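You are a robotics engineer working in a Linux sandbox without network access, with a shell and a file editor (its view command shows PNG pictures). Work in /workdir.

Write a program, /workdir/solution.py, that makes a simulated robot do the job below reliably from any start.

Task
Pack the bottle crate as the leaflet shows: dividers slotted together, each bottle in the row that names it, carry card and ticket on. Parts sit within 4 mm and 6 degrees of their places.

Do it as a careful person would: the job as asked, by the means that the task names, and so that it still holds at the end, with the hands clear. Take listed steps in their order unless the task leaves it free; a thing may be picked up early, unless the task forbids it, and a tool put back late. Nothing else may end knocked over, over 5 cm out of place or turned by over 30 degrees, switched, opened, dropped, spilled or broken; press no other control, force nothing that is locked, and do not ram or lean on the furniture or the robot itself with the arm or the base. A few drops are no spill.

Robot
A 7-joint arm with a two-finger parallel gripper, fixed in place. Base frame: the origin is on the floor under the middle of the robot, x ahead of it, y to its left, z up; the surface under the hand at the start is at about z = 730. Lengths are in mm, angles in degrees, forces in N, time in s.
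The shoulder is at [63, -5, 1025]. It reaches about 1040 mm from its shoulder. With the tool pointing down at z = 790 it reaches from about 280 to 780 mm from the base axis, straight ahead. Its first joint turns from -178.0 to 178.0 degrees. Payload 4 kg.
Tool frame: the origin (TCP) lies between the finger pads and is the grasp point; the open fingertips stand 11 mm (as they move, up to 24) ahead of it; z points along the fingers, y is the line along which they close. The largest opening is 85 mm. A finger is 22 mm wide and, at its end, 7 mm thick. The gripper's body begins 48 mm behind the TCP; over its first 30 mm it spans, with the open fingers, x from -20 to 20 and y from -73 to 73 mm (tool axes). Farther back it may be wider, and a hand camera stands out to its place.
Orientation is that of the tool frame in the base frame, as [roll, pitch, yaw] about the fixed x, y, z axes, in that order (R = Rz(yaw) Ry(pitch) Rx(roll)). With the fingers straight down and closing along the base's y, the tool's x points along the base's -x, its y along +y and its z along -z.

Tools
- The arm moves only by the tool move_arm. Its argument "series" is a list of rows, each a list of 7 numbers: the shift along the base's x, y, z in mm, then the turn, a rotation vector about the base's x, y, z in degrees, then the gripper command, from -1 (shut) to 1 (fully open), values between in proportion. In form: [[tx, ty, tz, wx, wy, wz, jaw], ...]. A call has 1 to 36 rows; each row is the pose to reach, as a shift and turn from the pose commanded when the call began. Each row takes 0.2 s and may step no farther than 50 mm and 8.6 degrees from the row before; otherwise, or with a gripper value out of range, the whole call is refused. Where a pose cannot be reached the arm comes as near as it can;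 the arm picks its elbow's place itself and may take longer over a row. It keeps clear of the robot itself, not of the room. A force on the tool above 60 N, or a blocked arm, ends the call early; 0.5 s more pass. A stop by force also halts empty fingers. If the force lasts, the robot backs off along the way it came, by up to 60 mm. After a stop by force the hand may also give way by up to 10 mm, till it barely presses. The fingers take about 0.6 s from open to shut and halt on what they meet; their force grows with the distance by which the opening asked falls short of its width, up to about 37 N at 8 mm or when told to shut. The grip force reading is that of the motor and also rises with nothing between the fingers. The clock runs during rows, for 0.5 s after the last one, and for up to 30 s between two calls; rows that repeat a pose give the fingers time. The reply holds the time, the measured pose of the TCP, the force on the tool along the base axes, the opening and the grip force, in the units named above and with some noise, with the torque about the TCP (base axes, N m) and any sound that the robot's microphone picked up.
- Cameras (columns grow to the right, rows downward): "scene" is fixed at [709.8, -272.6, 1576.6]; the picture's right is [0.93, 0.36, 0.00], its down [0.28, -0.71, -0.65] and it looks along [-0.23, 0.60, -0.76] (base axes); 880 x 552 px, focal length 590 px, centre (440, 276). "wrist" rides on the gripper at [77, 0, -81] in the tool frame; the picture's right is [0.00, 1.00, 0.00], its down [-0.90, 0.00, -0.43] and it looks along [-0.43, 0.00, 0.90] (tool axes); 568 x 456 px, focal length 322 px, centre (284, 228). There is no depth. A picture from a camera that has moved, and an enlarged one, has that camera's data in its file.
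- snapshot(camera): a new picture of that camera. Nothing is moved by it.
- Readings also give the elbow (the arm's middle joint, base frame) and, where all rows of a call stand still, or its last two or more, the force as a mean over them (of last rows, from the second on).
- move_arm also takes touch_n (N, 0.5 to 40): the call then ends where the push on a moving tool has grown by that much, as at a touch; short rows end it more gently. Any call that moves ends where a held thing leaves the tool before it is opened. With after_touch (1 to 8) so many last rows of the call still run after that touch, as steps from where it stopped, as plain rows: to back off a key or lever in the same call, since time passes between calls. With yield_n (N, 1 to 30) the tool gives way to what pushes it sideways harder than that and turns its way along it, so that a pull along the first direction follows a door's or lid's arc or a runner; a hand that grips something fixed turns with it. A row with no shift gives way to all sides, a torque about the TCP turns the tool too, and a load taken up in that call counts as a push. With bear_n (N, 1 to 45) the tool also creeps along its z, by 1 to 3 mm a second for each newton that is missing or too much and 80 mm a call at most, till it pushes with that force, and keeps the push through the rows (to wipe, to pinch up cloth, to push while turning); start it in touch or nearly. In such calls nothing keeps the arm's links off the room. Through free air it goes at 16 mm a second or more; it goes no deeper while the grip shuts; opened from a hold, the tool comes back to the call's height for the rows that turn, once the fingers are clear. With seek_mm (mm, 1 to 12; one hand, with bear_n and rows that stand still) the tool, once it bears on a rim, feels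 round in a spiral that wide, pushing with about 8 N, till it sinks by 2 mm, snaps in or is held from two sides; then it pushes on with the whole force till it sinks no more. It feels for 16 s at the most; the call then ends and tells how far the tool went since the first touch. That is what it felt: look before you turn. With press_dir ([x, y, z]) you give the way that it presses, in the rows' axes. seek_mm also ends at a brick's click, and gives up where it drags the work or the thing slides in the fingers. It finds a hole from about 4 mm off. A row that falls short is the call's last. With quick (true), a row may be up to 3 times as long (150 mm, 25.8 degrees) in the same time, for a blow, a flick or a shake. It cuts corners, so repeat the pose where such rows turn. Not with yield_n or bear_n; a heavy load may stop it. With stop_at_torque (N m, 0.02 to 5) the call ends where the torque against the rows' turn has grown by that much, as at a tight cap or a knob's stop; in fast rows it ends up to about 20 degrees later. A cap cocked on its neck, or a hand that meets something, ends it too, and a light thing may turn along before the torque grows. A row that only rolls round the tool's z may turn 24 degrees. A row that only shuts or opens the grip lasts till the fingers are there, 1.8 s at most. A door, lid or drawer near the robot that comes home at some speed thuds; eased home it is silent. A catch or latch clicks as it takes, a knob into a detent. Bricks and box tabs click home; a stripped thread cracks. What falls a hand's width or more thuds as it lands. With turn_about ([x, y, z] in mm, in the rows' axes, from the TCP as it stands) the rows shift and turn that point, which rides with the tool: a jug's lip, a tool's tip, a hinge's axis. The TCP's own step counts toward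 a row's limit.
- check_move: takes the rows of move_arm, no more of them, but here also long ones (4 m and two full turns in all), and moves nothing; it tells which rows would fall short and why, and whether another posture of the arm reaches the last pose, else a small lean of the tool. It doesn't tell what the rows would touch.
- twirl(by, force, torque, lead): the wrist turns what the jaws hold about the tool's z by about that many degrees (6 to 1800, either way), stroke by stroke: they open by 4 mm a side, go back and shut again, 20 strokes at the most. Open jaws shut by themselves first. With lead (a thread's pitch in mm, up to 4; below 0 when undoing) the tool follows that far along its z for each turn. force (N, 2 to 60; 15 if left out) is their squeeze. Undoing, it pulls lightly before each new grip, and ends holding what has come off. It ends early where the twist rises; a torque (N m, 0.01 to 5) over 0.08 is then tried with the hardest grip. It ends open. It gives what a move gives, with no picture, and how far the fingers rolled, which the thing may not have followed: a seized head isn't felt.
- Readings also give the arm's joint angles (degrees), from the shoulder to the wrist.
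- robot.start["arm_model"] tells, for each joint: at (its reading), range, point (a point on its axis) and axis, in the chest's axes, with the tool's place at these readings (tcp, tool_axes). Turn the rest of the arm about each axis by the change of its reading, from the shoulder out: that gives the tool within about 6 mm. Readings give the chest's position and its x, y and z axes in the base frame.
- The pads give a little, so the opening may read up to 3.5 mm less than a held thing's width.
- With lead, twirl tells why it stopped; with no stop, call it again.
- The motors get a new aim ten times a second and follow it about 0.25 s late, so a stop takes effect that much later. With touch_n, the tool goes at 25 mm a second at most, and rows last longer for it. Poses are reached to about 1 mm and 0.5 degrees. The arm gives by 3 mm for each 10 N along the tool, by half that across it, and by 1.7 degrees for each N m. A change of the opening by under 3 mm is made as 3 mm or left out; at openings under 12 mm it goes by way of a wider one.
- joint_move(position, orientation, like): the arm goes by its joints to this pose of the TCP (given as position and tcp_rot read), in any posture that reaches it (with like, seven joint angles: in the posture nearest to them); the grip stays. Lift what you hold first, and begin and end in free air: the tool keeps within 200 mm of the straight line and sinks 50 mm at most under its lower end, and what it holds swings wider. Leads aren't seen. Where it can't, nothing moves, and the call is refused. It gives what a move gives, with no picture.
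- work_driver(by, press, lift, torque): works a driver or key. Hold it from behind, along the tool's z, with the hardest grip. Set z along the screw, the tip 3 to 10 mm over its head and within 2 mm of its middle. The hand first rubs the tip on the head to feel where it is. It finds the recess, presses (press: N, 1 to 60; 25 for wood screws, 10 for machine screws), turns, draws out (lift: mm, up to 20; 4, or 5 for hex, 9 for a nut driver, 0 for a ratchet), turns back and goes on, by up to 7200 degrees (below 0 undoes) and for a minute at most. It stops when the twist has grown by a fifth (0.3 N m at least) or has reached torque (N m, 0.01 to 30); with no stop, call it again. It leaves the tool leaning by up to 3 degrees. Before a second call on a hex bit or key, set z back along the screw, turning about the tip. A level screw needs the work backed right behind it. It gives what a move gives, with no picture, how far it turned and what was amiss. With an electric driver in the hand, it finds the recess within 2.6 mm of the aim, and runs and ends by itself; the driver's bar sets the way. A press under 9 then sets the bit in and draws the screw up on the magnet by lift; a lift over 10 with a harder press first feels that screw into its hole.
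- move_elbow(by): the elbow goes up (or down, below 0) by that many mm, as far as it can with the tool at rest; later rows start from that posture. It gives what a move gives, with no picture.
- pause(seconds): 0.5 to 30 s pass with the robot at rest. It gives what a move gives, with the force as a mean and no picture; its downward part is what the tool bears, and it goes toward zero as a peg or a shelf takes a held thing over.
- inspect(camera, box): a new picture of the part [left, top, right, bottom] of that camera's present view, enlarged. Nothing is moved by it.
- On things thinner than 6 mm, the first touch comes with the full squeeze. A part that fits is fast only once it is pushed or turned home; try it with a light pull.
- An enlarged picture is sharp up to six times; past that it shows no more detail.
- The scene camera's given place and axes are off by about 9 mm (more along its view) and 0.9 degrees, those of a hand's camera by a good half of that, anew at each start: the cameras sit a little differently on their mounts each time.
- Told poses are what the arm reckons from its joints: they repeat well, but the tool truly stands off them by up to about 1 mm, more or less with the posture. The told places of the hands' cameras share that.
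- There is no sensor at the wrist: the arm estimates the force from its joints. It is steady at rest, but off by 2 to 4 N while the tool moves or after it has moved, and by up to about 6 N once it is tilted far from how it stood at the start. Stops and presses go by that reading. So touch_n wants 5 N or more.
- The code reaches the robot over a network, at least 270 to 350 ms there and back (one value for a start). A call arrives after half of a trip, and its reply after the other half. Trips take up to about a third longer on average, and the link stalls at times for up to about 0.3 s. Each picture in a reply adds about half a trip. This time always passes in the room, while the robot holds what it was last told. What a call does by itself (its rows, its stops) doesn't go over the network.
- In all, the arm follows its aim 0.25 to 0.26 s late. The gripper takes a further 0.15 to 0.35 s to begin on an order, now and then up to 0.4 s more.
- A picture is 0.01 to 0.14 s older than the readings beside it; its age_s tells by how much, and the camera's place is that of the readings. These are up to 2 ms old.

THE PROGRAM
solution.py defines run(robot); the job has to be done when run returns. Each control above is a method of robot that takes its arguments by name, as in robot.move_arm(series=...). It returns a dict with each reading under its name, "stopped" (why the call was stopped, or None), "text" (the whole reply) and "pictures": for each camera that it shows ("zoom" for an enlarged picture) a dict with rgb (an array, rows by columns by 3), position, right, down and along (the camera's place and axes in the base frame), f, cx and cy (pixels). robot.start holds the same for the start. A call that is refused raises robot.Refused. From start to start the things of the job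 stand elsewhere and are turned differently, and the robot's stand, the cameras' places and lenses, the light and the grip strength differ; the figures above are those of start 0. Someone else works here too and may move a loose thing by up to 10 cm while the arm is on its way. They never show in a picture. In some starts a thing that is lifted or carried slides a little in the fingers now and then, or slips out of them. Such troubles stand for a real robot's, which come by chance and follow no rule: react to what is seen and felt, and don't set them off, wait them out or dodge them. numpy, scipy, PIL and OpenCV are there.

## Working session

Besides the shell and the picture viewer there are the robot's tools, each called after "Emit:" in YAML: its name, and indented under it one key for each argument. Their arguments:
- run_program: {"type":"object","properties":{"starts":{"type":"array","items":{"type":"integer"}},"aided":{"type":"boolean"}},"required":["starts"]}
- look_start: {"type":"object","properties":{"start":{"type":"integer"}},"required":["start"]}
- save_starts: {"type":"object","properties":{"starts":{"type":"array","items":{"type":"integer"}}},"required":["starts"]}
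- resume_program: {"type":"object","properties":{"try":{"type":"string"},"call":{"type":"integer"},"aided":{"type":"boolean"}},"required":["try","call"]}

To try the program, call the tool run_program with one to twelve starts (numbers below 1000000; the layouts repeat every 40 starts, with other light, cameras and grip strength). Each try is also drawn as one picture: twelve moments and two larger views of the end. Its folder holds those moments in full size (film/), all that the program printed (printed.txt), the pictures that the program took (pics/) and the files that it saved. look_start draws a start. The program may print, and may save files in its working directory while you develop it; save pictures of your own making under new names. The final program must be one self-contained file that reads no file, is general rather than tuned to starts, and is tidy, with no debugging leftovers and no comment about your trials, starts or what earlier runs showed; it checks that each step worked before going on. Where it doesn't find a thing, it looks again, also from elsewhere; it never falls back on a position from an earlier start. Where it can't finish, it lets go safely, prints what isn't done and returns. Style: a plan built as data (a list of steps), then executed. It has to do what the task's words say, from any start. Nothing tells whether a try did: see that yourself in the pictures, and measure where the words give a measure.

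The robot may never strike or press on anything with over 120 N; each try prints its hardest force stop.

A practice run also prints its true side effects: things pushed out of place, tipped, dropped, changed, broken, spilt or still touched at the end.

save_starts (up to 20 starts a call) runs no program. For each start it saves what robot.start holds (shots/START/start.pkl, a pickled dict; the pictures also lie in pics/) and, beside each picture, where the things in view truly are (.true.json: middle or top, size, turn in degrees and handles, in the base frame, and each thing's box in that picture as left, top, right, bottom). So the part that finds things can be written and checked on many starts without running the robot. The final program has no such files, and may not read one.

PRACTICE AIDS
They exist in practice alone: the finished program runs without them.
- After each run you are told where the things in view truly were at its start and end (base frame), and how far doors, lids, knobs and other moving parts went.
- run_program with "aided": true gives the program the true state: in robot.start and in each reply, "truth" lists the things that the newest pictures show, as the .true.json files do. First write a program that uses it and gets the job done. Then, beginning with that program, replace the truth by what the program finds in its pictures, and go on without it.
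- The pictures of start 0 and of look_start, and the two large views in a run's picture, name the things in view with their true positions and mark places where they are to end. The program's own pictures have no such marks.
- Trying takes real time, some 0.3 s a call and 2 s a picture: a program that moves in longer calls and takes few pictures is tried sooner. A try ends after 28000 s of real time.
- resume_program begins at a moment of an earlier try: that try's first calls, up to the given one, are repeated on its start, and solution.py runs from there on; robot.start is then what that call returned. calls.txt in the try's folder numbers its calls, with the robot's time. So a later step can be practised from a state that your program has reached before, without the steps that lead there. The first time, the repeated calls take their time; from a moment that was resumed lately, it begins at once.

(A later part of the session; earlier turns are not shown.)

```bash
cd /workdir && cat src/a_geometry.py src/b_arm.py src/c_shapes.py
```

```text
"""Pack a bottle crate: dividers, bottles, carry card and ticket, in the leaflet's order.

Lengths are in mm, angles in degrees, forces in N. Poses are 4 x 4 matrices in the base frame.
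"""
import itertools
from collections import Counter, namedtuple

import cv2
import numpy as np
from scipy.ndimage import map_coordinates, maximum_filter
from scipy.optimize import least_squares, linear_sum_assignment
from scipy.spatial.transform import Rotation


class Trouble(Exception):
    """A step did not go as planned."""


# ---------------------------------------------------------------- poses

def shift(x=0.0, y=0.0, z=0.0):
    pose = np.eye(4)
    pose[:3, 3] = x, y, z
    return pose


def turn(x=0.0, y=0.0, z=0.0):
    """The pose that turns by a rotation vector."""
    pose = np.eye(4)
    pose[:3, :3] = Rotation.from_rotvec([x, y, z], degrees=True).as_matrix()
    return pose


def twist(six):
    return shift(*six[:3]) @ turn(*six[3:6])


def rotvec(pose):
    return Rotation.from_matrix(pose[:3, :3]).as_rotvec(degrees=True)


def apply(pose, points):
    return np.asarray(points, float) @ pose[:3, :3].T + pose[:3, 3]


def inv(pose):
    return np.linalg.inv(pose)


def norm(vector, **how):
    return np.linalg.norm(vector, **how)


def wrap(angle, period=360.0):
    return (angle + period / 2) % period - period / 2


def heading(vector):
    return np.degrees(np.arctan2(vector[1], vector[0]))


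def yaw_of(pose):
    return heading(pose[:3, 0])


def tilt_of(pose):
    return np.degrees(np.arccos(np.clip(pose[2, 2], -1, 1)))


def lies(pose):
    return tilt_of(pose) > 30


def standing(x, y, z, yaw=0.0):
    return shift(x, y, z) @ turn(z=yaw)


def hand(place, yaw, lean=0.0):
    """A tool pose with the fingers down, its x at the yaw, the fingers leaning toward that x."""
    return shift(*place) @ turn(z=yaw) @ turn(x=180) @ turn(y=lean)


def at_height(pose, z):
    return shift(z=z - pose[2, 3]) @ pose


def straight(start, goal, step):
    """Poses along the straight way from the start to the goal, at most so many mm and 6 degrees apart."""
    place, move, spin = start[:3, 3], goal[:3, 3] - start[:3, 3], rotvec(goal @ inv(start))
    count = max(1, int(np.ceil(max(norm(move) / step, norm(spin) / 6))))
    return [shift(*(place + move * k)) @ turn(*(spin * k)) @ shift(*-place) @ start for k in np.arange(1, count + 1) / count]


def gap(a, b):
    """The level distance between two poses."""
    return norm(a[:2, 3] - b[:2, 3])


# ---------------------------------------------------------------- the arm

class Arm:
    """Moves the tool between poses and keeps the newest readings."""

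    UPPER, FORE = 420.8, 314.4   # from the shoulder to the elbow, and from there to the wrist's centre
    WRIST = 309.5                # from the TCP back to the wrist's centre
    REACH = (257.0, 708.0)       # comfortable distances of the wrist from the shoulder
    ROLL_LIMIT = 150.0           # of the last joint, as reckoned for an upright elbow

    def __init__(self, robot):
        self.robot = robot
        start = robot.start
        self.shoulder = np.add(start["chest position"], start["arm_model"]["point"][1])
        self.shoulder[:2] = np.add(start["chest position"], start["arm_model"]["point"][0])[:2]
        self.read(start)
        self.aim = self.pose.copy()
        self.jaw = 1.0 if self.width > 80 else self.jaw_for(self.width)

    def read(self, reply):
        self.pose = shift(*reply["position"])
        self.pose[:3, :3] = Rotation.from_euler("xyz", reply["tcp_rot"], degrees=True).as_matrix()
        self.width = reply["width"]
        self.force = np.array(reply["wrist_force"])
        self.joints = np.array(reply["joint angles"])
        self.stopped = reply["stopped"]

    @staticmethod
    def jaw_for(width):
        return float(np.clip(width / 42.5 - 1, -1, 1))

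    def polar(self, pose):
        offset = pose[:2, 3] - self.shoulder[:2]
        return norm(offset), heading(offset)

    def around(self, radius, azimuth, z):
        angle = np.radians(azimuth)
        return np.array([self.shoulder[0] + radius * np.cos(angle), self.shoulder[1] + radius * np.sin(angle), z])

    def roll(self, pose):
        """About what the last joint reads at this pose."""
        wrist = pose @ shift(z=-self.WRIST)
        return wrap(heading(pose[:3, 1]) + 90 - self.polar(wrist)[1])

    def stretch(self, pose):
        return norm(apply(pose, [0, 0, -self.WRIST]) - self.shoulder)

    def strain(self, *poses):
        """How far the worst of these tool poses lies outside the arm's comfortable range; 0 inside it."""
        worst = 0.0
        for pose in poses:
            stretch = self.stretch(pose)
            worst = max(worst, self.REACH[0] - stretch, stretch - self.REACH[1], abs(self.roll(pose)) - self.ROLL_LIMIT)
        return worst

    def effort(self, *poses):
        """A cost for working at these tool poses: high outside the comfortable range, slight where it is cramped."""
        return 10 * self.strain(*poses) + 0.5 * max(0.0, self.REACH[0] + 35 - min(map(self.stretch, poses)))

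    def wrist_strain(self, pose):
        """For a tool that is far from upright: how many degrees the wrist's joints lie outside their easy range."""
        wrist = apply(pose, [0, 0, -self.WRIST]) - self.shoulder
        stretch = norm(wrist)
        bend = np.arccos(np.clip((stretch ** 2 + self.FORE ** 2 - self.UPPER ** 2) / (2 * stretch * self.FORE), -1, 1))
        x, y, z = (inv(turn(z=heading(wrist)) @ turn(y=np.degrees(np.arccos(wrist[2] / stretch) + bend))) @ pose)[:3, :3]
        fifth, sixth, seventh = heading([x[2], y[2]]), np.degrees(np.arccos(z[2])), heading([z[0], -z[1]])
        return max(0.0, abs(fifth) - 110, sixth - 105, 15 - sixth, abs(seventh) - self.ROLL_LIMIT)

    def too_low(self, pose):
        """How much higher the tool has to be for its wrist to keep clear of the shoulder."""
        x, y, z = apply(pose, [0, 0, -self.WRIST]) - self.shoulder
        room = self.REACH[0] ** 2 - x ** 2 - y ** 2
        return max(0.0, np.sqrt(room) - z) if room > 0 else 0.0

    def follow(self, poses, touch=None):
        """Run through the poses, one row each. Returns whether it got to the end without a stop."""
        options = {} if touch is None else {"touch_n": float(touch)}
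        poses = poses + [poses[-1]]
        for first in range(0, len(poses), 24):
            chunk = poses[first:first + 24]
            back = inv(self.aim)
            rows = [[*map(float, pose[:3, 3] - self.aim[:3, 3]), *map(float, rotvec(pose @ back)), self.jaw]
                    for pose in chunk]
            self.read(self.robot.move_arm(series=rows, **options))
            self.aim = chunk[-1]
            miss = inv(self.aim) @ self.pose
            if self.stopped or norm(miss[:3, 3]) > 6 or norm(rotvec(miss)) > 3:
                self.aim = self.pose.copy()
                return False
        return True

    def settle(self):
        """In free air: trust the readings a little on where the arm is aiming, so that no drift builds up."""
        miss = inv(self.aim) @ self.pose
        self.aim = self.aim @ twist(0.4 * np.r_[miss[:3, 3], rotvec(miss)])

    def line(self, goal, step=25.0):
        """Go straight to a pose."""
        if not self.follow(straight(self.aim, goal, step)):
            raise Trouble(self.stopped or "the arm fell short of a pose")

    def feel(self, goal, touch, step=10.0):
        """Go straight toward a pose until the push has grown by so much. Returns how far short it ends."""
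        start, way = self.aim, goal[:3, 3] - self.aim[:3, 3]
        whole = self.follow(straight(self.aim, goal, step), touch)
        short = (goal[:3, 3] - self.pose[:3, 3]) @ way / norm(way)
        if not whole and norm(rotvec(inv(start) @ self.pose)) < 3:
            self.aim = shift(*(-short * way / norm(way))) @ goal
        return short

    def swing(self, goal, step=40.0):
        """Go to a pose, round the shoulder and rolling as the last joint allows. Returns whether it got there."""
        start = self.aim
        (r0, a0), (r1, a1) = self.polar(start), self.polar(goal)
        wrists = [self.polar(pose @ shift(z=-self.WRIST))[1] for pose in (start, goal)]
        roll = self.joints[6] + wrap(self.roll(start) - self.joints[6])
        spin = self.roll(goal) - roll + wrap(wrists[1] - wrists[0])
        rest = rotvec(turn(z=-spin) @ goal @ inv(start))
        length = norm([r1 - r0, np.radians(a1 - a0) * max(r0, r1), goal[2, 3] - start[2, 3]])
        count = max(1, int(np.ceil(max(length / step, (abs(spin) + norm(rest)) / 7))))
        poses = []
        for k in np.arange(1, count + 1) / count:
            chord = self.polar(start + (goal - start) * k)[0]
            pose = turn(z=spin * k) @ turn(*(rest * k)) @ start
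            pose[:3, 3] = self.around(max(chord, min(r0 + (r1 - r0) * k, 450)), a0 + (a1 - a0) * k,
                                      start[2, 3] + (goal[2, 3] - start[2, 3]) * k)
            poses.append(pose)
        lift = shift(z=max(map(self.too_low, poses)))
        if lift[2, 3] > 3:
            poses = straight(start, lift @ start, step) + [lift @ pose for pose in poses] + straight(lift @ goal, goal, step)
        arrived = self.follow(poses)
        if self.stopped:
            raise Trouble(self.stopped)
        self.settle()
        return arrived

    def refold(self):
        """High up and near the shoulder, bring the arm back into a posture with its elbow up."""
        azimuth = np.clip(self.polar(self.aim)[1], -30, 45)
        place = self.around(420, azimuth, 1150)
        self.swing(shift(*(place - self.aim[:3, 3])) @ self.aim)
        angles = Rotation.from_matrix(hand(place, azimuth)[:3, :3]).as_euler("xyz", degrees=True)
        try:
            self.read(self.robot.joint_move(position=place.tolist(), orientation=angles.tolist(),
                                            like=[float(azimuth), 15, 0, 70, 0, 95, 0]))
        except self.robot.Refused as refusal:
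            raise Trouble("the arm is stuck in an awkward posture") from refusal
        self.aim = self.pose.copy()

    def grip(self, width):
        """Set the opening and wait for the fingers."""
        self.jaw = self.jaw_for(width)
        self.follow([self.aim] * 3)


# ---------------------------------------------------------------- the things
# Each thing's frame stands in the middle of its foot. Its y crosses the part that is gripped.

TABLE, TRAY = 730.0, 734.0       # heights in the base frame
FLOOR, RIM = 6.0, 100.0          # of the crate, over its foot: inner floor and top of the end walls
POCKET = (0.0, -85.9, 25.0)      # middle of the ticket pocket's mouth; the crate's front is its -y side
ROWS, CELLS = (-75.0, -25.0, 25.0, 75.0), (50.0, 0.0, -50.0)
TINTS = {"olive oil": (102.0, 0.55), "vinegar": (6.0, 0.76),      # hue and saturation of cap and row label,
         "date syrup": (48.0, 0.75), "rose water": (-10.0, 0.33)}  # in the leaflet's order

Thing = namedtuple("Thing", "shape pose name")


def strokes(lines, spacing=6.0):
    """Points along straight lines, each with its direction: rows of x, y, z, dx, dy, dz."""
    rows = []
    for a, b in np.array(lines, float):
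        count = max(1, int(round(norm(b - a) / spacing)))
        rows += [np.r_[a + (b - a) * (k + 0.5) / count, (b - a) / norm(b - a)] for k in range(count)]
    return np.array(rows)


def ring(radius, z, count, x=0.0, y=0.0):
    angle = np.arange(count) * 2 * np.pi / count
    c, s = np.cos(angle), np.sin(angle)
    return np.column_stack([x + radius * c, y + radius * s, np.full(count, z), -s, c, 0 * c])


def carried(pose, edges):
    return np.hstack([apply(pose, edges[:, :3]), edges[:, 3:] @ pose[:3, :3].T])


def box(xs, ys, zs):
    return np.sort(np.array([xs, ys, zs], float), axis=1).T


def blocked(points, eye, boxes, margin=0.0):
    """Which points are hidden from the eye by one of the boxes, grown by the margin."""
    ray = eye - points
    ray[np.abs(ray) < 1e-9] = 1e-9
    hidden = np.zeros(len(points), bool)
    for low, high in boxes:
        a, b = (low - margin - points) / ray, (high + margin - points) / ray
        enter, leave = np.minimum(a, b).max(1), np.maximum(a, b).min(1)
        hidden |= (enter < leave) & (leave > 0) & (enter < 1)
    return hidden


class Shape:
    """Edges to look for, boxes that hide what lies behind them, and the level edges that mark it from afar."""

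    def __init__(self, name, height, edges, boxes, outline):
        self.name, self.height, self.edges, self.boxes, self.outline = name, height, edges, boxes, outline
        self.extent = np.abs(outline[:, :2]).max(0)

    def seen_from(self, eye):
        return self.edges[~blocked(self.edges[:, :3], eye, self.boxes, -0.25)]


class Bottle(Shape):
    """A round thing, whose edges depend on where it is seen from."""

    BODY, CAP = 21.9, 12.4       # radii

    def __init__(self):
        boxes = [box((-21, 21), (-21, 21), (0, 76)), box((-12, 12), (-12, 12), (76, 116))]
        outline = np.vstack([ring(self.CAP, 114.6, 24), ring(self.CAP, 97.5, 12), ring(self.BODY, 65.6, 12)])
        super().__init__("bottle", 117.0, None, boxes, outline)
        self.bands = np.vstack([ring(self.BODY, z, 28) for z in (24.4, 56.7, 65.6)])
        self.foot, self.top = ring(self.CAP, 97.5, 36), ring(self.CAP - 0.2, 114.6, 36)

    def seen_from(self, eye):
        def facing(edges):
            return ((eye[:2] - edges[:, :2]) * edges[:, :2]).sum(1) / norm(edges[:, :2], axis=1)

        parts = [self.bands[facing(self.bands) > 6], self.foot[facing(self.foot) > 0],
                 self.top[facing(self.top) * (eye[2] - self.height) < 0]]
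        for radius, low, high in ((self.BODY, 22, 64), (self.CAP, 99, 114)):
            if norm(eye[:2]) > 1.5 * radius:
                for side in (-1, 1):
                    angle = np.radians(heading(eye)) + side * np.arccos(radius / norm(eye[:2]))
                    x, y = radius * np.cos(angle), radius * np.sin(angle)
                    parts.append(strokes([[(x, y, low), (x, y, high)]], 5.0))
        return np.vstack(parts)


def crate_shape():
    top, rest, boxes = [], [], [box((-34, 34), (-90.3, -81.5), (0, 25))]
    for s in (-1, 1):
        top += [[(-98, s * y, 57.5), (98, s * y, 57.5)] for y in (73.5, 81.5)]
        top += [[(s * 108.5, -73.5, RIM), (s * 108.5, 73.5, RIM)]]
        top += [[(s * 98.5, a, RIM), (s * 98.5, b, RIM)] for a, b in ((-73.5, -30), (-20, 20), (30, 73.5))]
        rest += [[(s * 98.5, -73.5, FLOOR), (s * 98.5, 73.5, FLOOR)], [(-98, s * 73.5, FLOOR), (98, s * 73.5, FLOOR)]]
        boxes += [box((s * 98.5, s * 108.5), (-73.5, 73.5), (0, RIM)), box((-108.5, 108.5), (s * 73.5, s * 81.5), (0, 57.5))]
        for t in (-1, 1):
            rest += [[(s * 98.5, t * 73.5, FLOOR), (s * 98.5, t * 73.5, RIM)]]
            rest += [[(s * 98.5, t * 73.5, RIM), (s * 108.5, t * 73.5, RIM)]]
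            rest += [[(s * 98.5, t * y, FLOOR), (s * 98.5, t * y, 94)] for y in (23.2, 26.8)]
    return Shape("crate", RIM, strokes(top + rest), boxes, strokes(top + rest[0:2] + rest[10:12], 9.0))


def plate_shape(name, length, thickness, height, bevel=0.0, slots=(), from_top=False):
    """An upright plate, with slots to half its height from its top or from its foot."""
    x, y = length / 2, thickness / 2
    stops = [-x] + [slot + side * 5 for slot in (slots if from_top else ()) for side in (-1, 1)] + [x]
    top, ends, corners, rest = [], [], [], []
    for a, b in zip(stops[::2], stops[1::2]):
        top += [[(a, s * y, height), (b, s * y, height)] for s in (-1, 1)]
    for s in (-1, 1):
        ends += [[(s * x, -0.6 * y, height), (s * x, 0.6 * y, height)]]
        corners += [[(s * x, -0.6 * y, bevel), (s * x, 0.6 * y, bevel)]]
        for t in (-1, 1):
            rest += [[(s * x, t * y, 6), (s * x, t * y, height)]]
            low, high = (height / 2 + 2, height - 5) if from_top else (5, height / 2 - 2)
            rest += [[(slot + s * 1.8, t * y, low), (slot + s * 1.8, t * y, high)] for slot in slots]
    edges = np.vstack([strokes(top + rest), strokes(ends + corners, 0.25)])
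    outline = np.vstack([strokes(top, 8.0), strokes(ends, 0.6)])
    return Shape(name, height, edges, [box((-x, x), (-y, y), (0, height))], outline)


def card_shape():
    holes = [ring(15.7, 3.0, 14, x, y) for x in CELLS for y in ROWS]
    rim = [[(s * 73.5, -108.5, 3), (s * 73.5, 108.5, 3)] for s in (-1, 1)]
    rim += [[(-73.5, s * 108.5, 3), (73.5, s * 108.5, 3)] for s in (-1, 1)]
    flat = np.vstack(holes + [strokes(rim, 12.0)])
    handle = strokes([[(-45, s * 3, 62), (45, s * 3, 62)] for s in (-1, 1)])
    boxes = [box((-73.5, 73.5), (-108.5, 108.5), (0, 3)), box((-60, 60), (-3, 3), (3, 32)), box((-52, 52), (-3, 3), (32, 62))]
    return Shape("carry card", 62.0, np.vstack([flat, handle]), boxes, flat[::2])


def fallen_shape():
    """What marks a bottle that lies along x, from afar."""
    lines = [[(a, s * radius, Bottle.BODY), (b, s * radius, Bottle.BODY)]
             for radius, a, b in ((Bottle.BODY, -52, 8), (Bottle.CAP, 40, 56)) for s in (-1, 1)]
    lines += [[(x, -y, z), (x, y, z)] for x, y, z in ((-33.6, 12, 42), (-1.3, 12, 42), (7.6, 12, 42), (39.5, 8, 32), (57, 8, 32))]
    return Shape("fallen bottle", 2 * Bottle.BODY, None, [], strokes(lines))


CRATE, CARD, BOTTLE, FALLEN = crate_shape(), card_shape(), Bottle(), fallen_shape()
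LYING = shift(-58, 0, Bottle.BODY) @ turn(y=90)      # a bottle's pose in the frame of FALLEN
LONG = plate_shape("long divider", 205, 3, 66, 4.5, (-50, 0, 50), from_top=True)
SHORT = plate_shape("short divider", 145, 3, 66, 4.5, (-25, 25))
TICKET = plate_shape("ticket", 60, 2, 44, 4.5)
DIVIDERS, PLATES = (LONG, SHORT), (LONG, SHORT, TICKET)


def filled_crate(contents):
    """The crate with its front's labels and pocket, and with these things (posed in its frame) in it."""
    front = [[(row + s * 23, -81.5, 41), (row + s * 23, -81.5, 52)] for row in ROWS for s in (-1, 1)]
    front += [[(s * 34, -90.3, 25), (s * 34, -81.5, 25)] for s in (-1, 1)]
    rest = [[(s * 108.3, -81.5, 4), (s * 108.3, -81.5, 54)] for s in (-1, 1)] + [[(-34, -90.3, 25), (34, -90.3, 25)]]
    edges, boxes, outline = [CRATE.edges, strokes(front, 2.5), strokes(rest)], list(CRATE.boxes), [CRATE.outline]
    for shape, pose, _ in contents:
        boxes += [np.sort(apply(pose, corners), axis=0) for corners in shape.boxes]
        if shape in DIVIDERS:
            edges.append(carried(pose, shape.outline[shape.outline[:, 3] != 0]))
        elif shape is BOTTLE:
            outline.append(carried(pose, BOTTLE.top[::3]))
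    return Shape("crate", RIM, np.vstack(edges), boxes, np.vstack(outline))


CAMERA_BOX = box((40, 105), (-45, 45), (-125, -62))      # in the tool's frame
WRIST_BOXES = [box((-42, 42), (-50, 50), (-150, -78)), box((-52, 52), (-52, 52), (-360, -150))]


def gripper_boxes(width):
    """Boxes in the tool frame that cover the fingers and their links at this opening."""
    inner, tip = max(width, 0) / 2, 25 - 13 * (width / 85) ** 2
    boxes = [box((-24, 24), (-75, 75), (-110, -44))]
    if width < 12:
        boxes.append(box((-12, 12), (-inner - 1, inner + 1), (-50, tip)))
    for s in (-1, 1):
        boxes += [box((-12, 12), (s * inner, s * (inner + 14)), (tip - 40, tip)),
                  box((-20, 20), (s * (inner + 1), s * (inner + 46)), (-50, tip - 33))]
    return boxes


def points_in(boxes, spacing=1000.0):
    """Points that fill these boxes; with a wide spacing, just their corners."""
    grids = [np.meshgrid(*[np.linspace(a, b, 2 + int((b - a) / spacing)) for a, b in corners.T]) for corners in boxes]
    return np.vstack([np.stack(grid, -1).reshape(-1, 3) for grid in grids])


class Relief:
    """How high things stand over each place of the table.

    Beyond the area that the given points span, where the leaflet and unknown things are, it rises steeply.
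    """

    CELL, SIZE = 4.0, 600

    def __init__(self, things, area):
        outside = cv2.fillConvexPoly(np.ones((self.SIZE, self.SIZE), np.uint8), cv2.convexHull(self.cells(area)), 0)
        self.heights = TRAY + np.clip(2 * (cv2.distanceTransform(outside, cv2.DIST_L2, 3) * self.CELL - 60), 0, 360)
        solids = [apply(pose, points_in([part])) for shape, pose, _ in things for part in shape.boxes]
        for corners in sorted(solids, key=lambda corners: corners[:, 2].max()):
            cv2.fillConvexPoly(self.heights, cv2.convexHull(self.cells(corners)), max(TRAY, corners[:, 2].max()))

    def cells(self, points):
        return np.clip(np.rint(points[:, :2] / self.CELL + self.SIZE / 2), 0, self.SIZE - 1).astype(np.int32)

    def clearance(self, points):
        columns, rows = self.cells(points).T
        return (points[:, 2] - self.heights[rows, columns]).min()
```

```bash
cd /workdir && cat src/d_vision.py && cat lib.py && cat ev.py && cat res.py && cat b5.py && ls runs | tail -20
```

```text
# ---------------------------------------------------------------- seeing

# Of count visible edge points, the share support was found, and the share ends at the thing's weaker end.
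Fit = namedtuple("Fit", "pose support ends count")
ON_TABLE = (0, 1, 5)      # the parts of a twist that a standing thing is free in


class Lens:
    """Where the hand camera is told to sit on the tool, and how far it truly sits off that."""

    def __init__(self, mount):
        self.mount, self.error = mount, np.eye(4)


def camera_pose(picture):
    pose = shift(*picture["position"])
    u, _, v = np.linalg.svd(np.column_stack([picture["right"], picture["down"], picture["along"]]))
    pose[:3, :3] = u @ v
    return pose


class View:
    """A picture from the hand camera."""

    def __init__(self, picture, lens, width):
        self.lens, self.told = lens, camera_pose(picture)
        self.tool = self.told @ inv(lens.mount)
        self.fingers = gripper_boxes(width)
        self.f, self.centre = picture["f"], np.array([picture["cx"], picture["cy"]]) - 0.5
        self.rgb = np.ascontiguousarray(picture["rgb"])
        self.size = np.array(self.rgb.shape[1::-1])
        self.tones = cv2.GaussianBlur(np.log(self.rgb.astype(np.float32) + 40), (0, 0), 0.7)

    @property
    def pose(self):
        return self.told @ self.lens.error

    @property
    def eye(self):
        return self.pose[:3, 3]

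    def project(self, points):
        local = apply(inv(self.pose), points)
        return local[..., :2] / np.maximum(local[..., 2:], 1.0) * self.f + self.centre

    def shows(self, points, others=()):
        """Which points are in the picture and not behind the fingers or other things."""
        pixels = self.project(points)
        seen = ((pixels > 4) & (pixels < self.size - 5)).all(1)
        for boxes, pose in [(self.fingers, self.tool)] + [(shape.boxes, pose) for shape, pose, _ in others]:
            back = inv(pose)
            seen[seen] = ~blocked(apply(back, points[seen]), apply(back, self.eye), boxes, -0.25)
        return seen

    def sample(self, image, pixels):
        pixels = np.asarray(pixels, np.float32)
        return cv2.remap(image, pixels[..., 0], pixels[..., 1], cv2.INTER_LINEAR, borderMode=cv2.BORDER_REPLICATE)

    def colours(self, points, others=()):
        """The colours of those points that the picture shows."""
        points = points[self.shows(points, others)]
        return self.sample(self.rgb, self.project(points)[None])[0] if len(points) else np.zeros((0, 3), np.uint8)


class Edges:
    """The steps in colour that one picture shows across a shape's edges, near where these are expected."""

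    STEP = 0.5      # pixels between samples

    def __init__(self, view, shape, pose, others, reach):
        self.view = view
        edges = shape.seen_from(apply(inv(pose), view.eye))
        points, along = apply(pose, edges[:, :3]), edges[:, 3:] @ pose[:3, :3].T
        pixels = view.project(points)
        tangent = view.project(points + along) - pixels
        depth = np.maximum(apply(inv(view.pose), points)[:, 2], 1.0)
        keep = view.shows(points, others) & (norm(tangent, axis=1) > 0.12 * view.f / depth)
        self.local, self.points, self.pixels = edges[keep, :3], points[keep], pixels[keep]
        self.scale = view.f / depth[keep]
        tangent = tangent[keep] / norm(tangent[keep], axis=1, keepdims=True)
        self.normal = tangent[:, ::-1] * [1, -1]
        self.count = int(keep.sum())
        if not self.count:
            return
        half = int(min(reach * self.scale.max() + 3, 70) / self.STEP)
        self.offsets = np.arange(-half, half + 1) * self.STEP
        across = self.pixels[:, None] + self.normal[:, None] * self.offsets[None, :, None]
        strips = [view.sample(view.tones, across + k * tangent[:, None]) for k in (-1.5, 0, 1.5)]
        slope = norm(np.gradient(sum(strips) / 3, self.STEP, axis=1), axis=2)
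        crooked = norm(strips[2] - strips[0], axis=2) / 3
        peak = np.zeros(slope.shape, bool)
        peak[:, 1:-1] = (slope[:, 1:-1] > slope[:, :-2]) & (slope[:, 1:-1] >= slope[:, 2:])
        clear = np.maximum(slope - 0.7 * crooked - 0.006, 0)
        strength = peak * clear / (clear + 0.025) * np.sqrt(slope / (maximum_filter(slope, (1, 13)) + 1e-6))
        best = np.argsort(-strength, axis=1)[:, :8]
        rows = np.arange(self.count)[:, None]
        a, b, c = (slope[rows, np.clip(best + k, 0, 2 * half)] for k in (-1, 0, 1))
        self.found = self.offsets[best] + self.STEP * np.clip(0.5 * (a - c) / np.minimum(a - 2 * b + c, -1e-9), -1, 1)
        self.strength = strength[rows, best]

    def slopes(self, frame):
        """Pixels that each point moves across its edge, for each part of a twist of the shape in that frame."""
        camera = self.view.pose
        local = apply(inv(camera), self.points)
        push = np.column_stack([self.normal, -(self.normal * local[:, :2]).sum(1) / local[:, 2]]) * self.scale[:, None]
        push = push @ camera[:3, :3].T @ frame[:3, :3]
        return np.hstack([push, np.radians(np.cross(apply(inv(frame), self.points), push))])

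    def nearest(self, moved, blur):
        """For points moved by so many pixels: the offset of the likeliest step, and how well it fits."""
        merit = self.strength * np.exp(-0.5 * ((self.found - moved[:, None]) / blur[:, None]) ** 2)
        rows, best = np.arange(self.count), merit.argmax(1)
        return self.found[rows, best], merit[rows, best]

    def blur(self, mm):
        return np.hypot(0.7, mm * self.scale)

    def merit(self, moves, mm):
        """The summed fit for many sets of moves (one set a row)."""
        spread = (self.found[:, None] - self.offsets[None, :, None]) / self.blur(mm)[:, None, None]
        table = (self.strength[:, None] * np.exp(-0.5 * spread ** 2)).max(2).astype(np.float32)
        index = np.clip(np.rint((moves - self.offsets[0]) / self.STEP).astype(np.int32), 0, len(self.offsets) - 1)
        return table[np.arange(self.count), index].sum(1)


def gather(views, shape, pose, others, reach):
    return [edges for edges in (Edges(view, shape, pose, others, reach) for view in views) if edges.count]


def fit(views, shape, pose, others=(), free=ON_TABLE, span=(5.0, 5.0, 3.0)):
    """The pose near the given one at which the shape's edges lie best on the pictures.

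    The first three free parts of a twist are searched over the span; then all are refined.
    """
    free = list(free)
    sizes = np.r_[span, np.ones(len(free) - len(span))]
    arm_length = max(*shape.extent, shape.height)

    def moved(amounts):
        six = np.zeros(6)
        six[free[:len(amounts)]] = amounts
        return pose @ twist(six)

    reaches = [size * (1 if part < 3 else np.radians(arm_length)) for part, size in zip(free[:3], sizes)]
    sets = gather(views, shape, pose, others, norm(reaches))
    if sum(edges.count for edges in sets) < 12:
        return Fit(pose, 0.0, 0.0, 0)
    pitch = max(0.7, np.prod(reaches) ** (1 / len(reaches)) / 10)
    grid = np.array(list(itertools.product(*[np.linspace(-size, size, 2 * int(np.ceil(reach / pitch)) + 1)
                                             for size, reach in zip(sizes, reaches)])), np.float32)
    merit = sum(edges.merit(grid @ edges.slopes(pose)[:, free[:3]].T.astype(np.float32), 0.6 * pitch)
                for edges in sets)
    pose = moved(grid[np.argmax(merit - 0.3 * ((grid / sizes[:grid.shape[1]]) ** 2).sum(1))])

    for mm in (0.8, 0.4, 0.25):
        sets = gather(views, shape, pose, others, 2.5)
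        if sum(edges.count for edges in sets) < 12:
            return Fit(pose, 0.0, 0.0, 0)
        slopes = [edges.slopes(pose)[:, free] for edges in sets]
        amounts, merit = refine(sets, slopes, sizes, mm)
        pose = moved(amounts)
    along = np.concatenate([edges.local[:, 0] for edges in sets]) / shape.extent[0]
    ends = [np.mean(merit[end] > 0.2) for end in (along < -0.55, along > 0.55) if end.sum() > 15]
    return Fit(pose, float(np.mean(merit > 0.2)), min(ends, default=1.0), len(merit))


def refine(sets, slopes, sizes, mm):
    """Weighted least squares that draws the points onto their likeliest steps."""
    amounts, stacked = np.zeros(len(sizes)), np.vstack(slopes)
    blur = np.concatenate([edges.blur(mm) for edges in sets])
    for _ in range(6):
        pairs = [edges.nearest(slope @ amounts, edges.blur(mm)) for edges, slope in zip(sets, slopes)]
        wanted, merit = (np.concatenate(column) for column in zip(*pairs))
        weighted = stacked.T * merit / blur ** 2
        amounts = np.linalg.solve(weighted @ stacked + np.diag(1 / np.square(sizes)), weighted @ wanted)
    return amounts, merit


def calibrate(lens, views, things):
    """Find the camera's error from things at rest, each seen from several sides. Returns their refined poses."""
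    poses = [thing.pose for thing in things]
    sizes = np.array([6.0] * 3 + [0.7] * 3 + [10.0, 10.0, 5.0] * len(things))

    def slopes(edges, index):
        rows = np.zeros((edges.count, len(sizes)))
        rows[:, :6] = -edges.slopes(edges.view.pose)
        rows[:, 6 + 3 * index:9 + 3 * index] = edges.slopes(poses[index])[:, ON_TABLE]
        return rows

    def update(amounts):
        lens.error = lens.error @ twist(amounts[:6])
        for index, (x, y, yaw) in enumerate(amounts[6:].reshape(-1, 3)):
            poses[index] = poses[index] @ standing(x, y, 0, yaw)

    # Each picture alone tells where a thing seems to be; the error is what makes these agree.
    for _ in range(2):
        rows, wanted, useful = [], [], []
        for (index, thing), view in itertools.product(enumerate(things), views):
            alone = fit([view], thing.shape, poses[index], span=(14.0, 14.0, 2.5))
            alone = fit([view], thing.shape, alone.pose, free=(0, 1, 2, 5), span=(2.0, 2.0, 8.0))
            if alone.support > 0.6 and alone.count > 60:
                useful.append((index, view))
                for edges in gather([view], thing.shape, poses[index], (), 1.0):
                    moved = view.project(apply(alone.pose, edges.local)) - edges.pixels
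                    rows.append(slopes(edges, index))
                    wanted.append((moved * edges.normal).sum(1))
        if len(useful) < 3:
            raise Trouble("too few pictures agree on where the crate is")
        rows, wanted = np.vstack(rows), np.concatenate(wanted)
        update(least_squares(lambda x: np.r_[rows @ x - wanted, x / sizes], 0 * sizes, loss="soft_l1").x)
    for mm in (1.0, 0.5, 0.25, 0.25):
        pairs = [(edges, index) for index, view in useful
                 for edges in gather([view], things[index].shape, poses[index], (), 3.0)]
        update(refine([edges for edges, _ in pairs], [slopes(*pair) for pair in pairs], sizes, mm)[0])
    return poses


class Patch:
    """A square of the table, on which pictures are laid out at a given height."""

    def __init__(self, middle, radius, cell):
        self.cell, self.axis = cell, np.arange(-radius, radius + cell, cell)
        self.middle = np.array(middle[:2], float)
        self.xy = np.stack(np.meshgrid(self.axis, self.axis, indexing="ij"), -1) + self.middle

    def lay(self, view, image, z, others=()):
        points = np.dstack([self.xy, np.full(self.xy.shape[:2], z)])
        coarse = points[::3, ::3]
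        seen = view.shows(coarse.reshape(-1, 3), others).reshape(coarse.shape[:2])
        seen = cv2.erode(seen.astype(np.uint8), np.ones((2, 2))).repeat(3, 0).repeat(3, 1)
        return view.sample(image, view.project(points)), seen[:len(points), :len(points)] > 0

    def peaks(self, score, count, apart):
        """The places of the highest scores, as indices."""
        tops = np.argwhere(score == maximum_filter(score, int(apart / self.cell) | 1))
        return sorted(map(tuple, tops), key=lambda index: -score[index])[:count]


def search(views, shape, z, middle, radius, yaws, count, others=(), cell=2.0, apart=24.0):
    """Likely poses of a shape that stands at height z, by how its outline lies on edges of the right direction."""
    margin = int(norm(shape.outline[:, :2], axis=1).max() / cell) + 2
    patch = Patch(middle, radius + margin * cell, cell)
    size = len(patch.axis) - 2 * margin
    directions = np.radians(np.arange(12) * 15.0)
    maps = {}
    for level in set(shape.outline[:, 2]):
        total, weight = np.zeros((12,) + patch.xy.shape[:2], np.float32), 1.0
        for view in views:
            tones, seen = patch.lay(view, view.tones, z + level, others)
            if not seen.any():
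                continue
            gx, gy = np.gradient(tones, axis=(0, 1))
            xx, yy, xy = (cv2.blur((a * b).sum(2), (2, 2)) for a, b in ((gx, gx), (gy, gy), (gx, gy)))
            steep = np.sqrt(xx + yy) + 1e-6
            for k, angle in enumerate(directions):
                aligned = ((yy - xx) * np.cos(2 * angle) - 2 * xy * np.sin(2 * angle)) / steep ** 2
                total[k] += seen * (np.clip(aligned, 0, 1) ** 2 * steep / (steep + 0.04) - 0.2)
            weight = weight + seen
        maps[level] = (total / weight).astype(np.float32)
    best, best_yaw = np.full((size, size), -np.inf, np.float32), np.zeros((size, size))
    for yaw in yaws:
        turned = turn(z=yaw)
        cells = np.rint(apply(turned, shape.outline[:, :3])[:, :2] / cell).astype(int) + margin
        bins = np.rint((heading(shape.outline[:, 3:5].T) + yaw) / 15).astype(int) % 12
        score = np.zeros((size, size), np.float32)
        for (i, j), k, level in zip(cells, bins, shape.outline[:, 2]):
            score += maps[level][k, i:i + size, j:j + size]
        best_yaw[score > best] = yaw
        best = np.maximum(best, score)
    return [standing(*patch.xy[i + margin, j + margin], z, best_yaw[i, j]) for i, j in patch.peaks(best, count, apart)]


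import glob
for f in sorted(glob.glob('/workdir/src/[a-y]_*.py')): exec(compile(open(f).read(),f,'exec'))
from data import *
import time
np.set_printoptions(suppress=True,linewidth=200,precision=2)
def truthpose(t):
    p=standing(t['centre'][0],t['centre'][1],t['foot_top_z'][0],t['yaw'])
    if 'crate' in t['name']: p=p@shift(y=4.4)
    if 'card' in t['name']: p=p@turn(z=90)
    return p
def err(p,q,per=180):
    d=inv(q)@p; return np.r_[d[:3,3],wrap(yaw_of(d),per)]
def draw(view,things,others=(),sc=1):
    im=cv2.resize(view.rgb,None,fx=sc,fy=sc,interpolation=cv2.INTER_CUBIC)
    for shape,pose in things:
        for e in gather([view],shape,pose,others,2):
            m=e.nearest(np.zeros(e.count),e.blur(.25))[1]
            for u,k in zip(e.pixels,m): cv2.circle(im,tuple(int(x) for x in ((u+.5)*sc-.5)*16),14,(0,255,0) if k>.2 else (255,0,255),-1,cv2.LINE_AA,4)
    return im
def mkviews(d):
    e=d['log'][0]; lens=Lens(inv(e['pose'])@camera_pose(e['pic']))
    V={}
    for e in d['log']: V.setdefault(e['tag'],[]).append(View(e['pic'],lens,e['width']))
    return lens,V
def run_views(name):
    d=load(f'runs/{name}/data.pkl'); lens=Lens(d['mount']); lens.error=d['error']
    for e in d['log']: e['view']=View(e['pic'],lens,e['width'])
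    return d
def things_of(T):
    SH={'long':LONG,'short':SHORT,'card':CARD,'ticket':TICKET,'small':BOTTLE,'crate':CRATE}
    return [Thing([SH[k] for k in SH if k in t['name']][0],truthpose(t),t['name']) for t in T]
import sys,glob,pickle,numpy as np
from lib import *
def rel(T):
    cr=[t for t in T if 'crate' in t['name']]
    if not cr: return None
    c=truthpose(cr[0]); out={}
    for t in T:
        p=apply(inv(c),t['centre'])
        if 'crate' in t['name'] or abs(p[0])>110 or abs(p[1])>100: continue
        n=t['name']; yaw=wrap(t['yaw']-cr[0]['yaw'],90)
        if 'small' in n: 
            i=int(np.argmin(np.abs(np.array(ROWS)-p[0]))); j=int(np.argmin(np.abs(np.array(CELLS)-p[1]))); out[f'b{i}{j}']=(p-[ROWS[i],CELLS[j],64],t['tilt'],0,n.split()[1]==list(TINTS)[i].split()[0])
        elif 'long' in n: out['L%+d'%np.sign(p[1])]=(p-[0,25*np.sign(p[1]),39],t['tilt'],yaw,True)
        elif 'short' in n: k=round(p[0]/50); out['S%+d'%k]=(p-[50*k,0,39],t['tilt'],yaw,True)
        elif 'card' in n: out['card']=(p-[0,0,131],t['tilt'],yaw,True)
        else: out['ticket']=(p-[0,-85.9,26],t['tilt'],yaw,True)
    return out
if __name__=='__main__':
  for r in sorted(sum([glob.glob(f'runs/{a}*') for a in sys.argv[1:]],[])):
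    d=pickle.load(open(r+'/data.pkl','rb')); last={}; cards=[]
    for e in d['log']:
        o=rel(e['truth'] or [])
        if o:
            last.update(o)
            if 'card' in o and abs(o['card'][0][2])<3 and (not cards or norm(cards[-1]-o['card'][0])>0.5): cards.append(o['card'][0])
    w=sorted(((norm(v[0]),k) for k,v in last.items()),reverse=True)
    print(r[5:],len(last),'worst',' '.join(f'{k}:{last[k][0][0]:.1f},{last[k][0][1]:.1f},{last[k][0][2]:.0f}' for n,k in w[:4]),'tilt',max(v[1] for v in last.values()),'yaw',max(abs(v[2]) for v in last.values()),'rows',all(v[3] for v in last.values()),'card',[c[:2].round(1).tolist() for c in cards])
"""usage: res.py RUN NDONE bodyfile : build a solution.py that resumes with the state of that run"""
import sys,pickle,subprocess,numpy as np
from lib import *
run,nd,body=sys.argv[1],int(sys.argv[2]),open(sys.argv[3]).read()
d=pickle.load(open(f'runs/{run}/data.pkl','rb'))
subprocess.run(['sh','mk.sh'])
import re
line=[l for l in open(f'runs/{run}/log.txt') if '] stock' in l][0]
spots=[(int(x),int(y)) for n,x,y in re.findall(r'(olive|vineg|date |rose |long |short)\((-?\d+),(-?\d+)\)',line)]
T=d['truth']; tk=[(t['name'].replace('round ',''),truthpose(t).tolist()) for t in T if 'ticket' in t['name'] or 'card' in t['name']]
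open('solution.py','a').write(f'''
import json
def _resume(robot):
    robot.start={{**{d['start']!r},**robot.start}}
    r=robot.pause(seconds=0.5); robot.start={{**robot.start,**r,'pictures':robot.snapshot(camera='wrist')['pictures']}}
    s=Packer(robot); s.lens.mount=np.array({d['mount'].tolist()}); s.lens.error=np.array({d['error'].tolist()})
    s.done,s.todo=s.todo[:{nd}],s.todo[{nd}:]; s.crate=Thing(filled_crate(s.done),np.array({d['crate'].tolist()}),'crate')
    s.loose=[Thing(TICKET if 'tick' in n else CARD,np.array(p),n) for n,p in {tk} if n in [x.name for x in s.todo]]
    s.spots=[shift(x,y,734) for x,y in {spots}]
    return s
{body}
''')
def _run(robot):
    s=_resume(robot); s.arm.jaw=s.arm.jaw_for(36)
    s.take_stock(s.survey(),s.todo)
    st=s.todo[0]; t=s.nearest(st.name); s.take(t,st)
    p=standing(450,200,736,-10)@shift(x=22)@turn(y=28)@shift(x=-22)
    s.travel(p@inv(s.hold)); s.arm.feel(p@inv(s.hold),8); s.arm.grip(60); s.held=None; s.rise()
    s.recover()
    k=[t for t in s.loose if lies(t.pose)][0]
    t=s.stand_up(k); s.view()
    s.loose=[x for x in s.loose if x.name!=t.name or x is t]
    s.carry_out(s.todo[0],None)
020_start46
020_start47
020_start48
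020_start49
020_start50
020_start53
020_start54
020_start57
021_start16
022_start41
023_start41
024_start41
025_start42
025_start45
025_start51
025_start52
025_start55
025_start56
025_start58
025_start59
```

```bash
cd /workdir && for s in 42 51; do echo == $s; grep -E '!!|TEST DROP|SOUND|stock' runs/025_start$s/log.txt | cut -c1-210 | head -40; done
```

```text
== 42
[35 97s] stock crate(328,363) rose (484,159) rose (541,216) olive(597,272) rose (487,42) vineg(427,102) olive(601,156) vineg(544,99) olive(547,-17) vineg(717,153) date (660,96) date (657,212) date (604,39) carr
[139 320s]    stop: TEST DROP at [390.0, 318.0, 995.0] crate frame [74.0, 18.0, 265.0] [ 0.4 -1.  -0.8] 0.0
[139 320s] !! olive oil: TEST DROP at [390.0, 318.0, 995.0] crate frame [74.0, 18.0, 265.0]
[163 365s] stock crate(328,363) olive(601,156) olive(597,272) vineg(717,153) rose (541,216) vineg(545,100) rose (487,42) rose (484,159) vineg(428,102) date (657,212) date (604,39) olive(431,258) date (660,96) c
[192 434s]    stop: TEST DROP at [601.0, 156.0, 949.0] crate frame [334.0, 75.0, 219.0] [ 1.  -1.1 -0.3] 0.0
[192 434s] !! olive oil: TEST DROP at [601.0, 156.0, 949.0] crate frame [334.0, 75.0, 219.0]
[216 483s] stock crate(328,363) vineg(717,153) vineg(545,100) olive(602,157) olive(597,272) rose (484,159) vineg(428,103) rose (487,43) rose (541,216) date (604,40) date (657,212) date (660,96) carry(188,617) t
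[310 674s] !! vinegar: it does not go in
[338 731s] stock crate(329,363) vineg(717,153) rose (541,216) vineg(544,100) rose (487,42) rose (484,159) date (604,40) date (660,96) date (657,211) carry(188,617) ticke(102,407)
[374 799s] !! vinegar: it does not go in
[402 861s] stock crate(328,363) vineg(717,152) vineg(535,96) rose (541,215) date (604,40) rose (484,159) rose (487,42) date (660,96) date (657,211) carry(188,617) ticke(103,406)
[441 934s] !! vinegar: it does not go in
[469 996s] stock crate(328,364) vineg(717,152) rose (541,216) vineg(531,97) rose (484,159) rose (487,43) date (604,40) date (660,96) date (657,212) carry(188,617) ticke(102,406)
[482 1042s]    SOUND he tool's z of: [300.0, -150.0]
[505 1086s] !! vinegar: it was not found
[528 1129s] stock crate(328,363) rose (484,159) rose (487,42) date (660,96) date (657,213) rose (541,216) date (604,40) carry(188,617) ticke(103,406) vineg(494,460)
[528 1129s] !! vinegar: there is no room to stand it up
[551 1190s] stock crate(328,363) rose (484,159) rose (487,43) date (657,213) date (660,96) rose (541,216) date (604,40) carry(188,617) ticke(102,406) vineg(494,460)
[551 1190s] !! vinegar: there is no room to stand it up
[574 1252s] stock crate(329,363) rose (487,43) rose (484,159) date (660,96) date (657,213) rose (541,216) date (604,40) carry(188,617) ticke(102,406) vineg(494,461)
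[574 1252s] !! vinegar: there is no room to stand it up
[597 1312s] stock crate(329,363) rose (484,159) rose (487,43) date (657,213) date (660,96) rose (541,216) date (604,40) carry(188,617) ticke(102,406) vineg(494,461)
[597 1312s] !! vinegar: there is no room to stand it up
[597 1312s] !! Giving up: there is no room to stand it up. Not done: vinegar, date syrup, date syrup, date syrup, rose water, rose water, rose water, carry card, ticket.
== 51
[35 99s] stock crate(343,511) rose (484,302) rose (541,359) vineg(428,245) olive(598,415) rose (489,185) olive(549,125) date (605,182) olive(602,299) vineg(718,295) date (658,355) vineg(545,242) date (662,239) 
[183 407s]    stop: TEST DROP at [363.0, 563.0, 995.0] crate frame [-25.0, 50.0, 265.0] [ 2.4 -1.1  2.1] 0.0
[183 407s] !! vinegar: TEST DROP at [363.0, 563.0, 995.0] crate frame [-25.0, 50.0, 265.0]
[207 452s] stock crate(343,511) rose (541,359) rose (489,186) date (662,239) date (605,182) rose (485,302) vineg(545,242) vineg(718,296) date (658,356) carry(188,764) ticke(127,543)
[246 541s] !! vinegar: it does not go in
[274 602s] stock crate(343,511) rose (489,186) rose (541,359) date (662,239) rose (485,303) date (605,182) vineg(566,241) date (658,356) vineg(718,296) carry(188,764) ticke(128,543)
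[311 686s] !! vinegar: it was not found
[334 730s] stock crate(343,511) rose (541,359) rose (488,186) rose (485,302) date (661,239) date (605,182) date (657,356) carry(188,764) ticke(128,543)
[334 730s] !! vinegar: it was not found
[357 788s] stock crate(343,511) rose (488,186) rose (485,302) rose (541,359) date (605,182) date (662,239) date (657,356) carry(188,764) ticke(128,543)
[357 788s] !! vinegar: it was not found
[380 847s] stock crate(343,511) rose (541,359) rose (485,302) rose (489,185) date (662,239) date (605,182) date (657,356) carry(188,764) ticke(128,543)
[380 847s] !! vinegar: it was not found
[403 906s] stock crate(343,511) rose (489,186) rose (541,359) rose (485,302) date (662,239) date (605,182) date (658,355) carry(188,764) ticke(127,543)
[403 906s] !! vinegar: it was not found
[403 906s] !! Giving up: it was not found. Not done: vinegar, date syrup, date syrup, date syrup, rose water, rose water, rose water, carry card, ticket.
```

```bash
cd /workdir && for s in 45 59; do echo == $s; grep -E '!!|TEST DROP|SOUND|stock|tints' runs/025_start$s/log.txt | cut -c1-230 | head -30; done
```

```text
== 45
[29 58s] tints oliv:106/0.55 vine:6/0.75 date:48/0.84 rose:-14/0.37
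[29 58s] tints oliv:107/0.56 rose:-12/0.36 rose:-11/0.36 vine:5/0.73 vine:5/0.78 date:44/0.86 oliv:107/0.58 rose:-10/0.42 date:46/0.85 oliv:106/0.59 date:44/0.85 vine:6/0.77
[35 95s] stock crate(264,435) olive(489,378) rose (377,265) rose (433,321) vineg(320,208) vineg(437,205) date (497,145) olive(493,262) rose (380,149) date (550,318) olive(440,89) date (553,202) vineg(610,258) carry(84,716) long (1
[149 336s] !! olive oil: stopped in row 6: the held thing left the tool; the commanded pose is now the measured one
[174 386s] tints oliv:106/0.56 date:44/0.84 date:44/0.84 date:46/0.84 rose:-10/0.41 vine:5/0.76 rose:-13/0.38 vine:5/0.78 rose:-12/0.39 vine:4/0.69 oliv:107/0.57
[174 386s] stock crate(263,434) olive(489,378) date (553,202) date (497,145) date (550,318) rose (380,148) vineg(610,258) rose (376,265) vineg(437,205) rose (433,322) vineg(320,208) olive(494,263) carry(84,716) ticke(14,499)
[183 415s] !! olive oil: stopped in row 6: the held thing left the tool; the commanded pose is now the measured one
[208 467s] tints oliv:107/0.56 date:44/0.84 date:44/0.85 date:46/0.84 vine:5/0.76 rose:-10/0.41 vine:5/0.78 rose:-13/0.38 vine:5/0.73 rose:-12/0.39 oliv:107/0.58
[208 467s] stock crate(263,434) olive(490,378) date (554,201) date (497,145) date (550,318) vineg(610,258) rose (380,148) vineg(437,205) rose (377,265) vineg(320,208) rose (433,321) olive(494,261) carry(84,716) ticke(14,499)
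[252 568s]    stop: TEST DROP at [286.0, 485.0, 995.0] crate frame [-25.0, 50.0, 265.0] [ 0.7 -0.6 -0.1] 0.0
[252 568s] !! vinegar: TEST DROP at [286.0, 485.0, 995.0] crate frame [-25.0, 50.0, 265.0]
[276 613s] tints date:44/0.85 date:44/0.87 rose:-10/0.42 rose:-12/0.38 vine:6/0.76 date:46/0.82 vine:5/0.79 rose:-12/0.39
[276 613s] stock crate(263,434) date (554,201) date (497,145) rose (380,148) rose (377,264) vineg(610,258) date (550,318) vineg(437,205) rose (433,321) carry(84,716) ticke(15,499)
[338 748s]    stop: TEST DROP at [364.0, 349.0, 995.0] crate frame [130.0, 24.0, 265.0] [ 2.4 -0.3  0.6] 0.0
[338 748s] !! date syrup: TEST DROP at [364.0, 349.0, 995.0] crate frame [130.0, 24.0, 265.0]
[362 794s] tints rose:-10/0.43 rose:-13/0.38 date:45/0.82 rose:-12/0.39
[362 794s] stock crate(263,434) rose (380,148) rose (378,265) date (550,318) rose (433,321) carry(84,716) ticke(14,499)
[379 845s] !! date syrup: it was not found
[403 894s] tints rose:-10/0.43 rose:-12/0.38 rose:-12/0.38
[403 894s] stock crate(263,434) rose (380,148) rose (378,265) rose (434,322) carry(84,716) ticke(15,499)
[403 894s] !! date syrup: it was not found
[426 953s] tints rose:-9/0.42 rose:-12/0.39 rose:-12/0.39
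[426 953s] stock crate(263,434) rose (380,148) rose (378,265) rose (434,322) carry(84,716) ticke(15,499)
[426 953s] !! date syrup: it was not found
[449 1012s] tints rose:-10/0.42 rose:-13/0.38 rose:-12/0.39
[449 1012s] stock crate(263,434) rose (380,148) rose (378,265) rose (433,322) carry(84,716) ticke(15,499)
[449 1012s] !! date syrup: it was not found
[472 1069s] tints rose:-10/0.42 rose:-13/0.38 rose:-12/0.39
[472 1069s] stock crate(263,434) rose (380,148) rose (378,265) rose (434,322) carry(84,716) ticke(15,499)
[472 1069s] !! date syrup: it was not found
== 59
[29 58s] tints oliv:96/0.59 vine:10/0.80 date:46/0.84 rose:-3/0.39
[29 58s] tints oliv:101/0.56 rose:-8/0.38 rose:-8/0.38 vine:6/0.79 vine:6/0.79 rose:-7/0.41 oliv:102/0.60 date:45/0.82 date:45/0.83 oliv:102/0.58 date:44/0.83 vine:6/0.77
[35 98s] stock crate(359,440) olive(564,378) rose (450,265) rose (507,322) vineg(394,209) vineg(511,205) rose (454,148) olive(514,88) date (624,318) date (571,145) olive(567,262) date (627,201) vineg(684,258) carry(158,728) long (
[240 526s]    stop: TEST DROP at [629.0, 290.0, 995.0] crate frame [302.0, 61.0, 265.0] [ 1.   1.2 -0.5] 0.0
[240 526s] !! vinegar: TEST DROP at [629.0, 290.0, 995.0] crate frame [302.0, 61.0, 265.0]
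[264 572s] tints rose:-7/0.41 rose:-8/0.39 date:44/0.83 date:44/0.84 rose:-8/0.40
[264 572s] stock crate(360,440) rose (454,148) rose (507,322) date (571,144) date (627,201) rose (450,265) carry(159,728) ticke(94,510)
[264 572s] !! vinegar: it was not found
[287 626s] tints rose:-7/0.42 rose:-8/0.38 date:44/0.84 date:44/0.86 rose:-8/0.40 date:45/0.80
[287 626s] stock crate(360,440) rose (454,149) rose (507,322) date (627,201) date (571,145) rose (450,265) date (621,326) carry(158,729) ticke(94,510)
[287 626s] !! vinegar: it was not found
[310 680s] tints rose:-8/0.41 rose:-8/0.39 date:44/0.83 date:44/0.83 rose:-8/0.41 date:45/0.79
[310 680s] stock crate(359,440) rose (454,148) rose (507,322) date (627,202) date (571,145) rose (450,265) date (621,326) carry(158,729) ticke(93,510)
[310 680s] !! vinegar: it was not found
[333 737s] tints rose:-7/0.41 rose:-8/0.37 date:45/0.84 date:44/0.86 rose:-8/0.40 date:45/0.80
[333 737s] stock crate(360,440) rose (454,149) rose (507,322) date (627,202) date (571,145) rose (450,265) date (620,326) carry(158,728) ticke(94,510)
[333 737s] !! vinegar: it was not found
[333 737s] !! Giving up: it was not found. Not done: vinegar, date syrup, date syrup, date syrup, rose water, rose water, rose water, carry card, ticket.
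```

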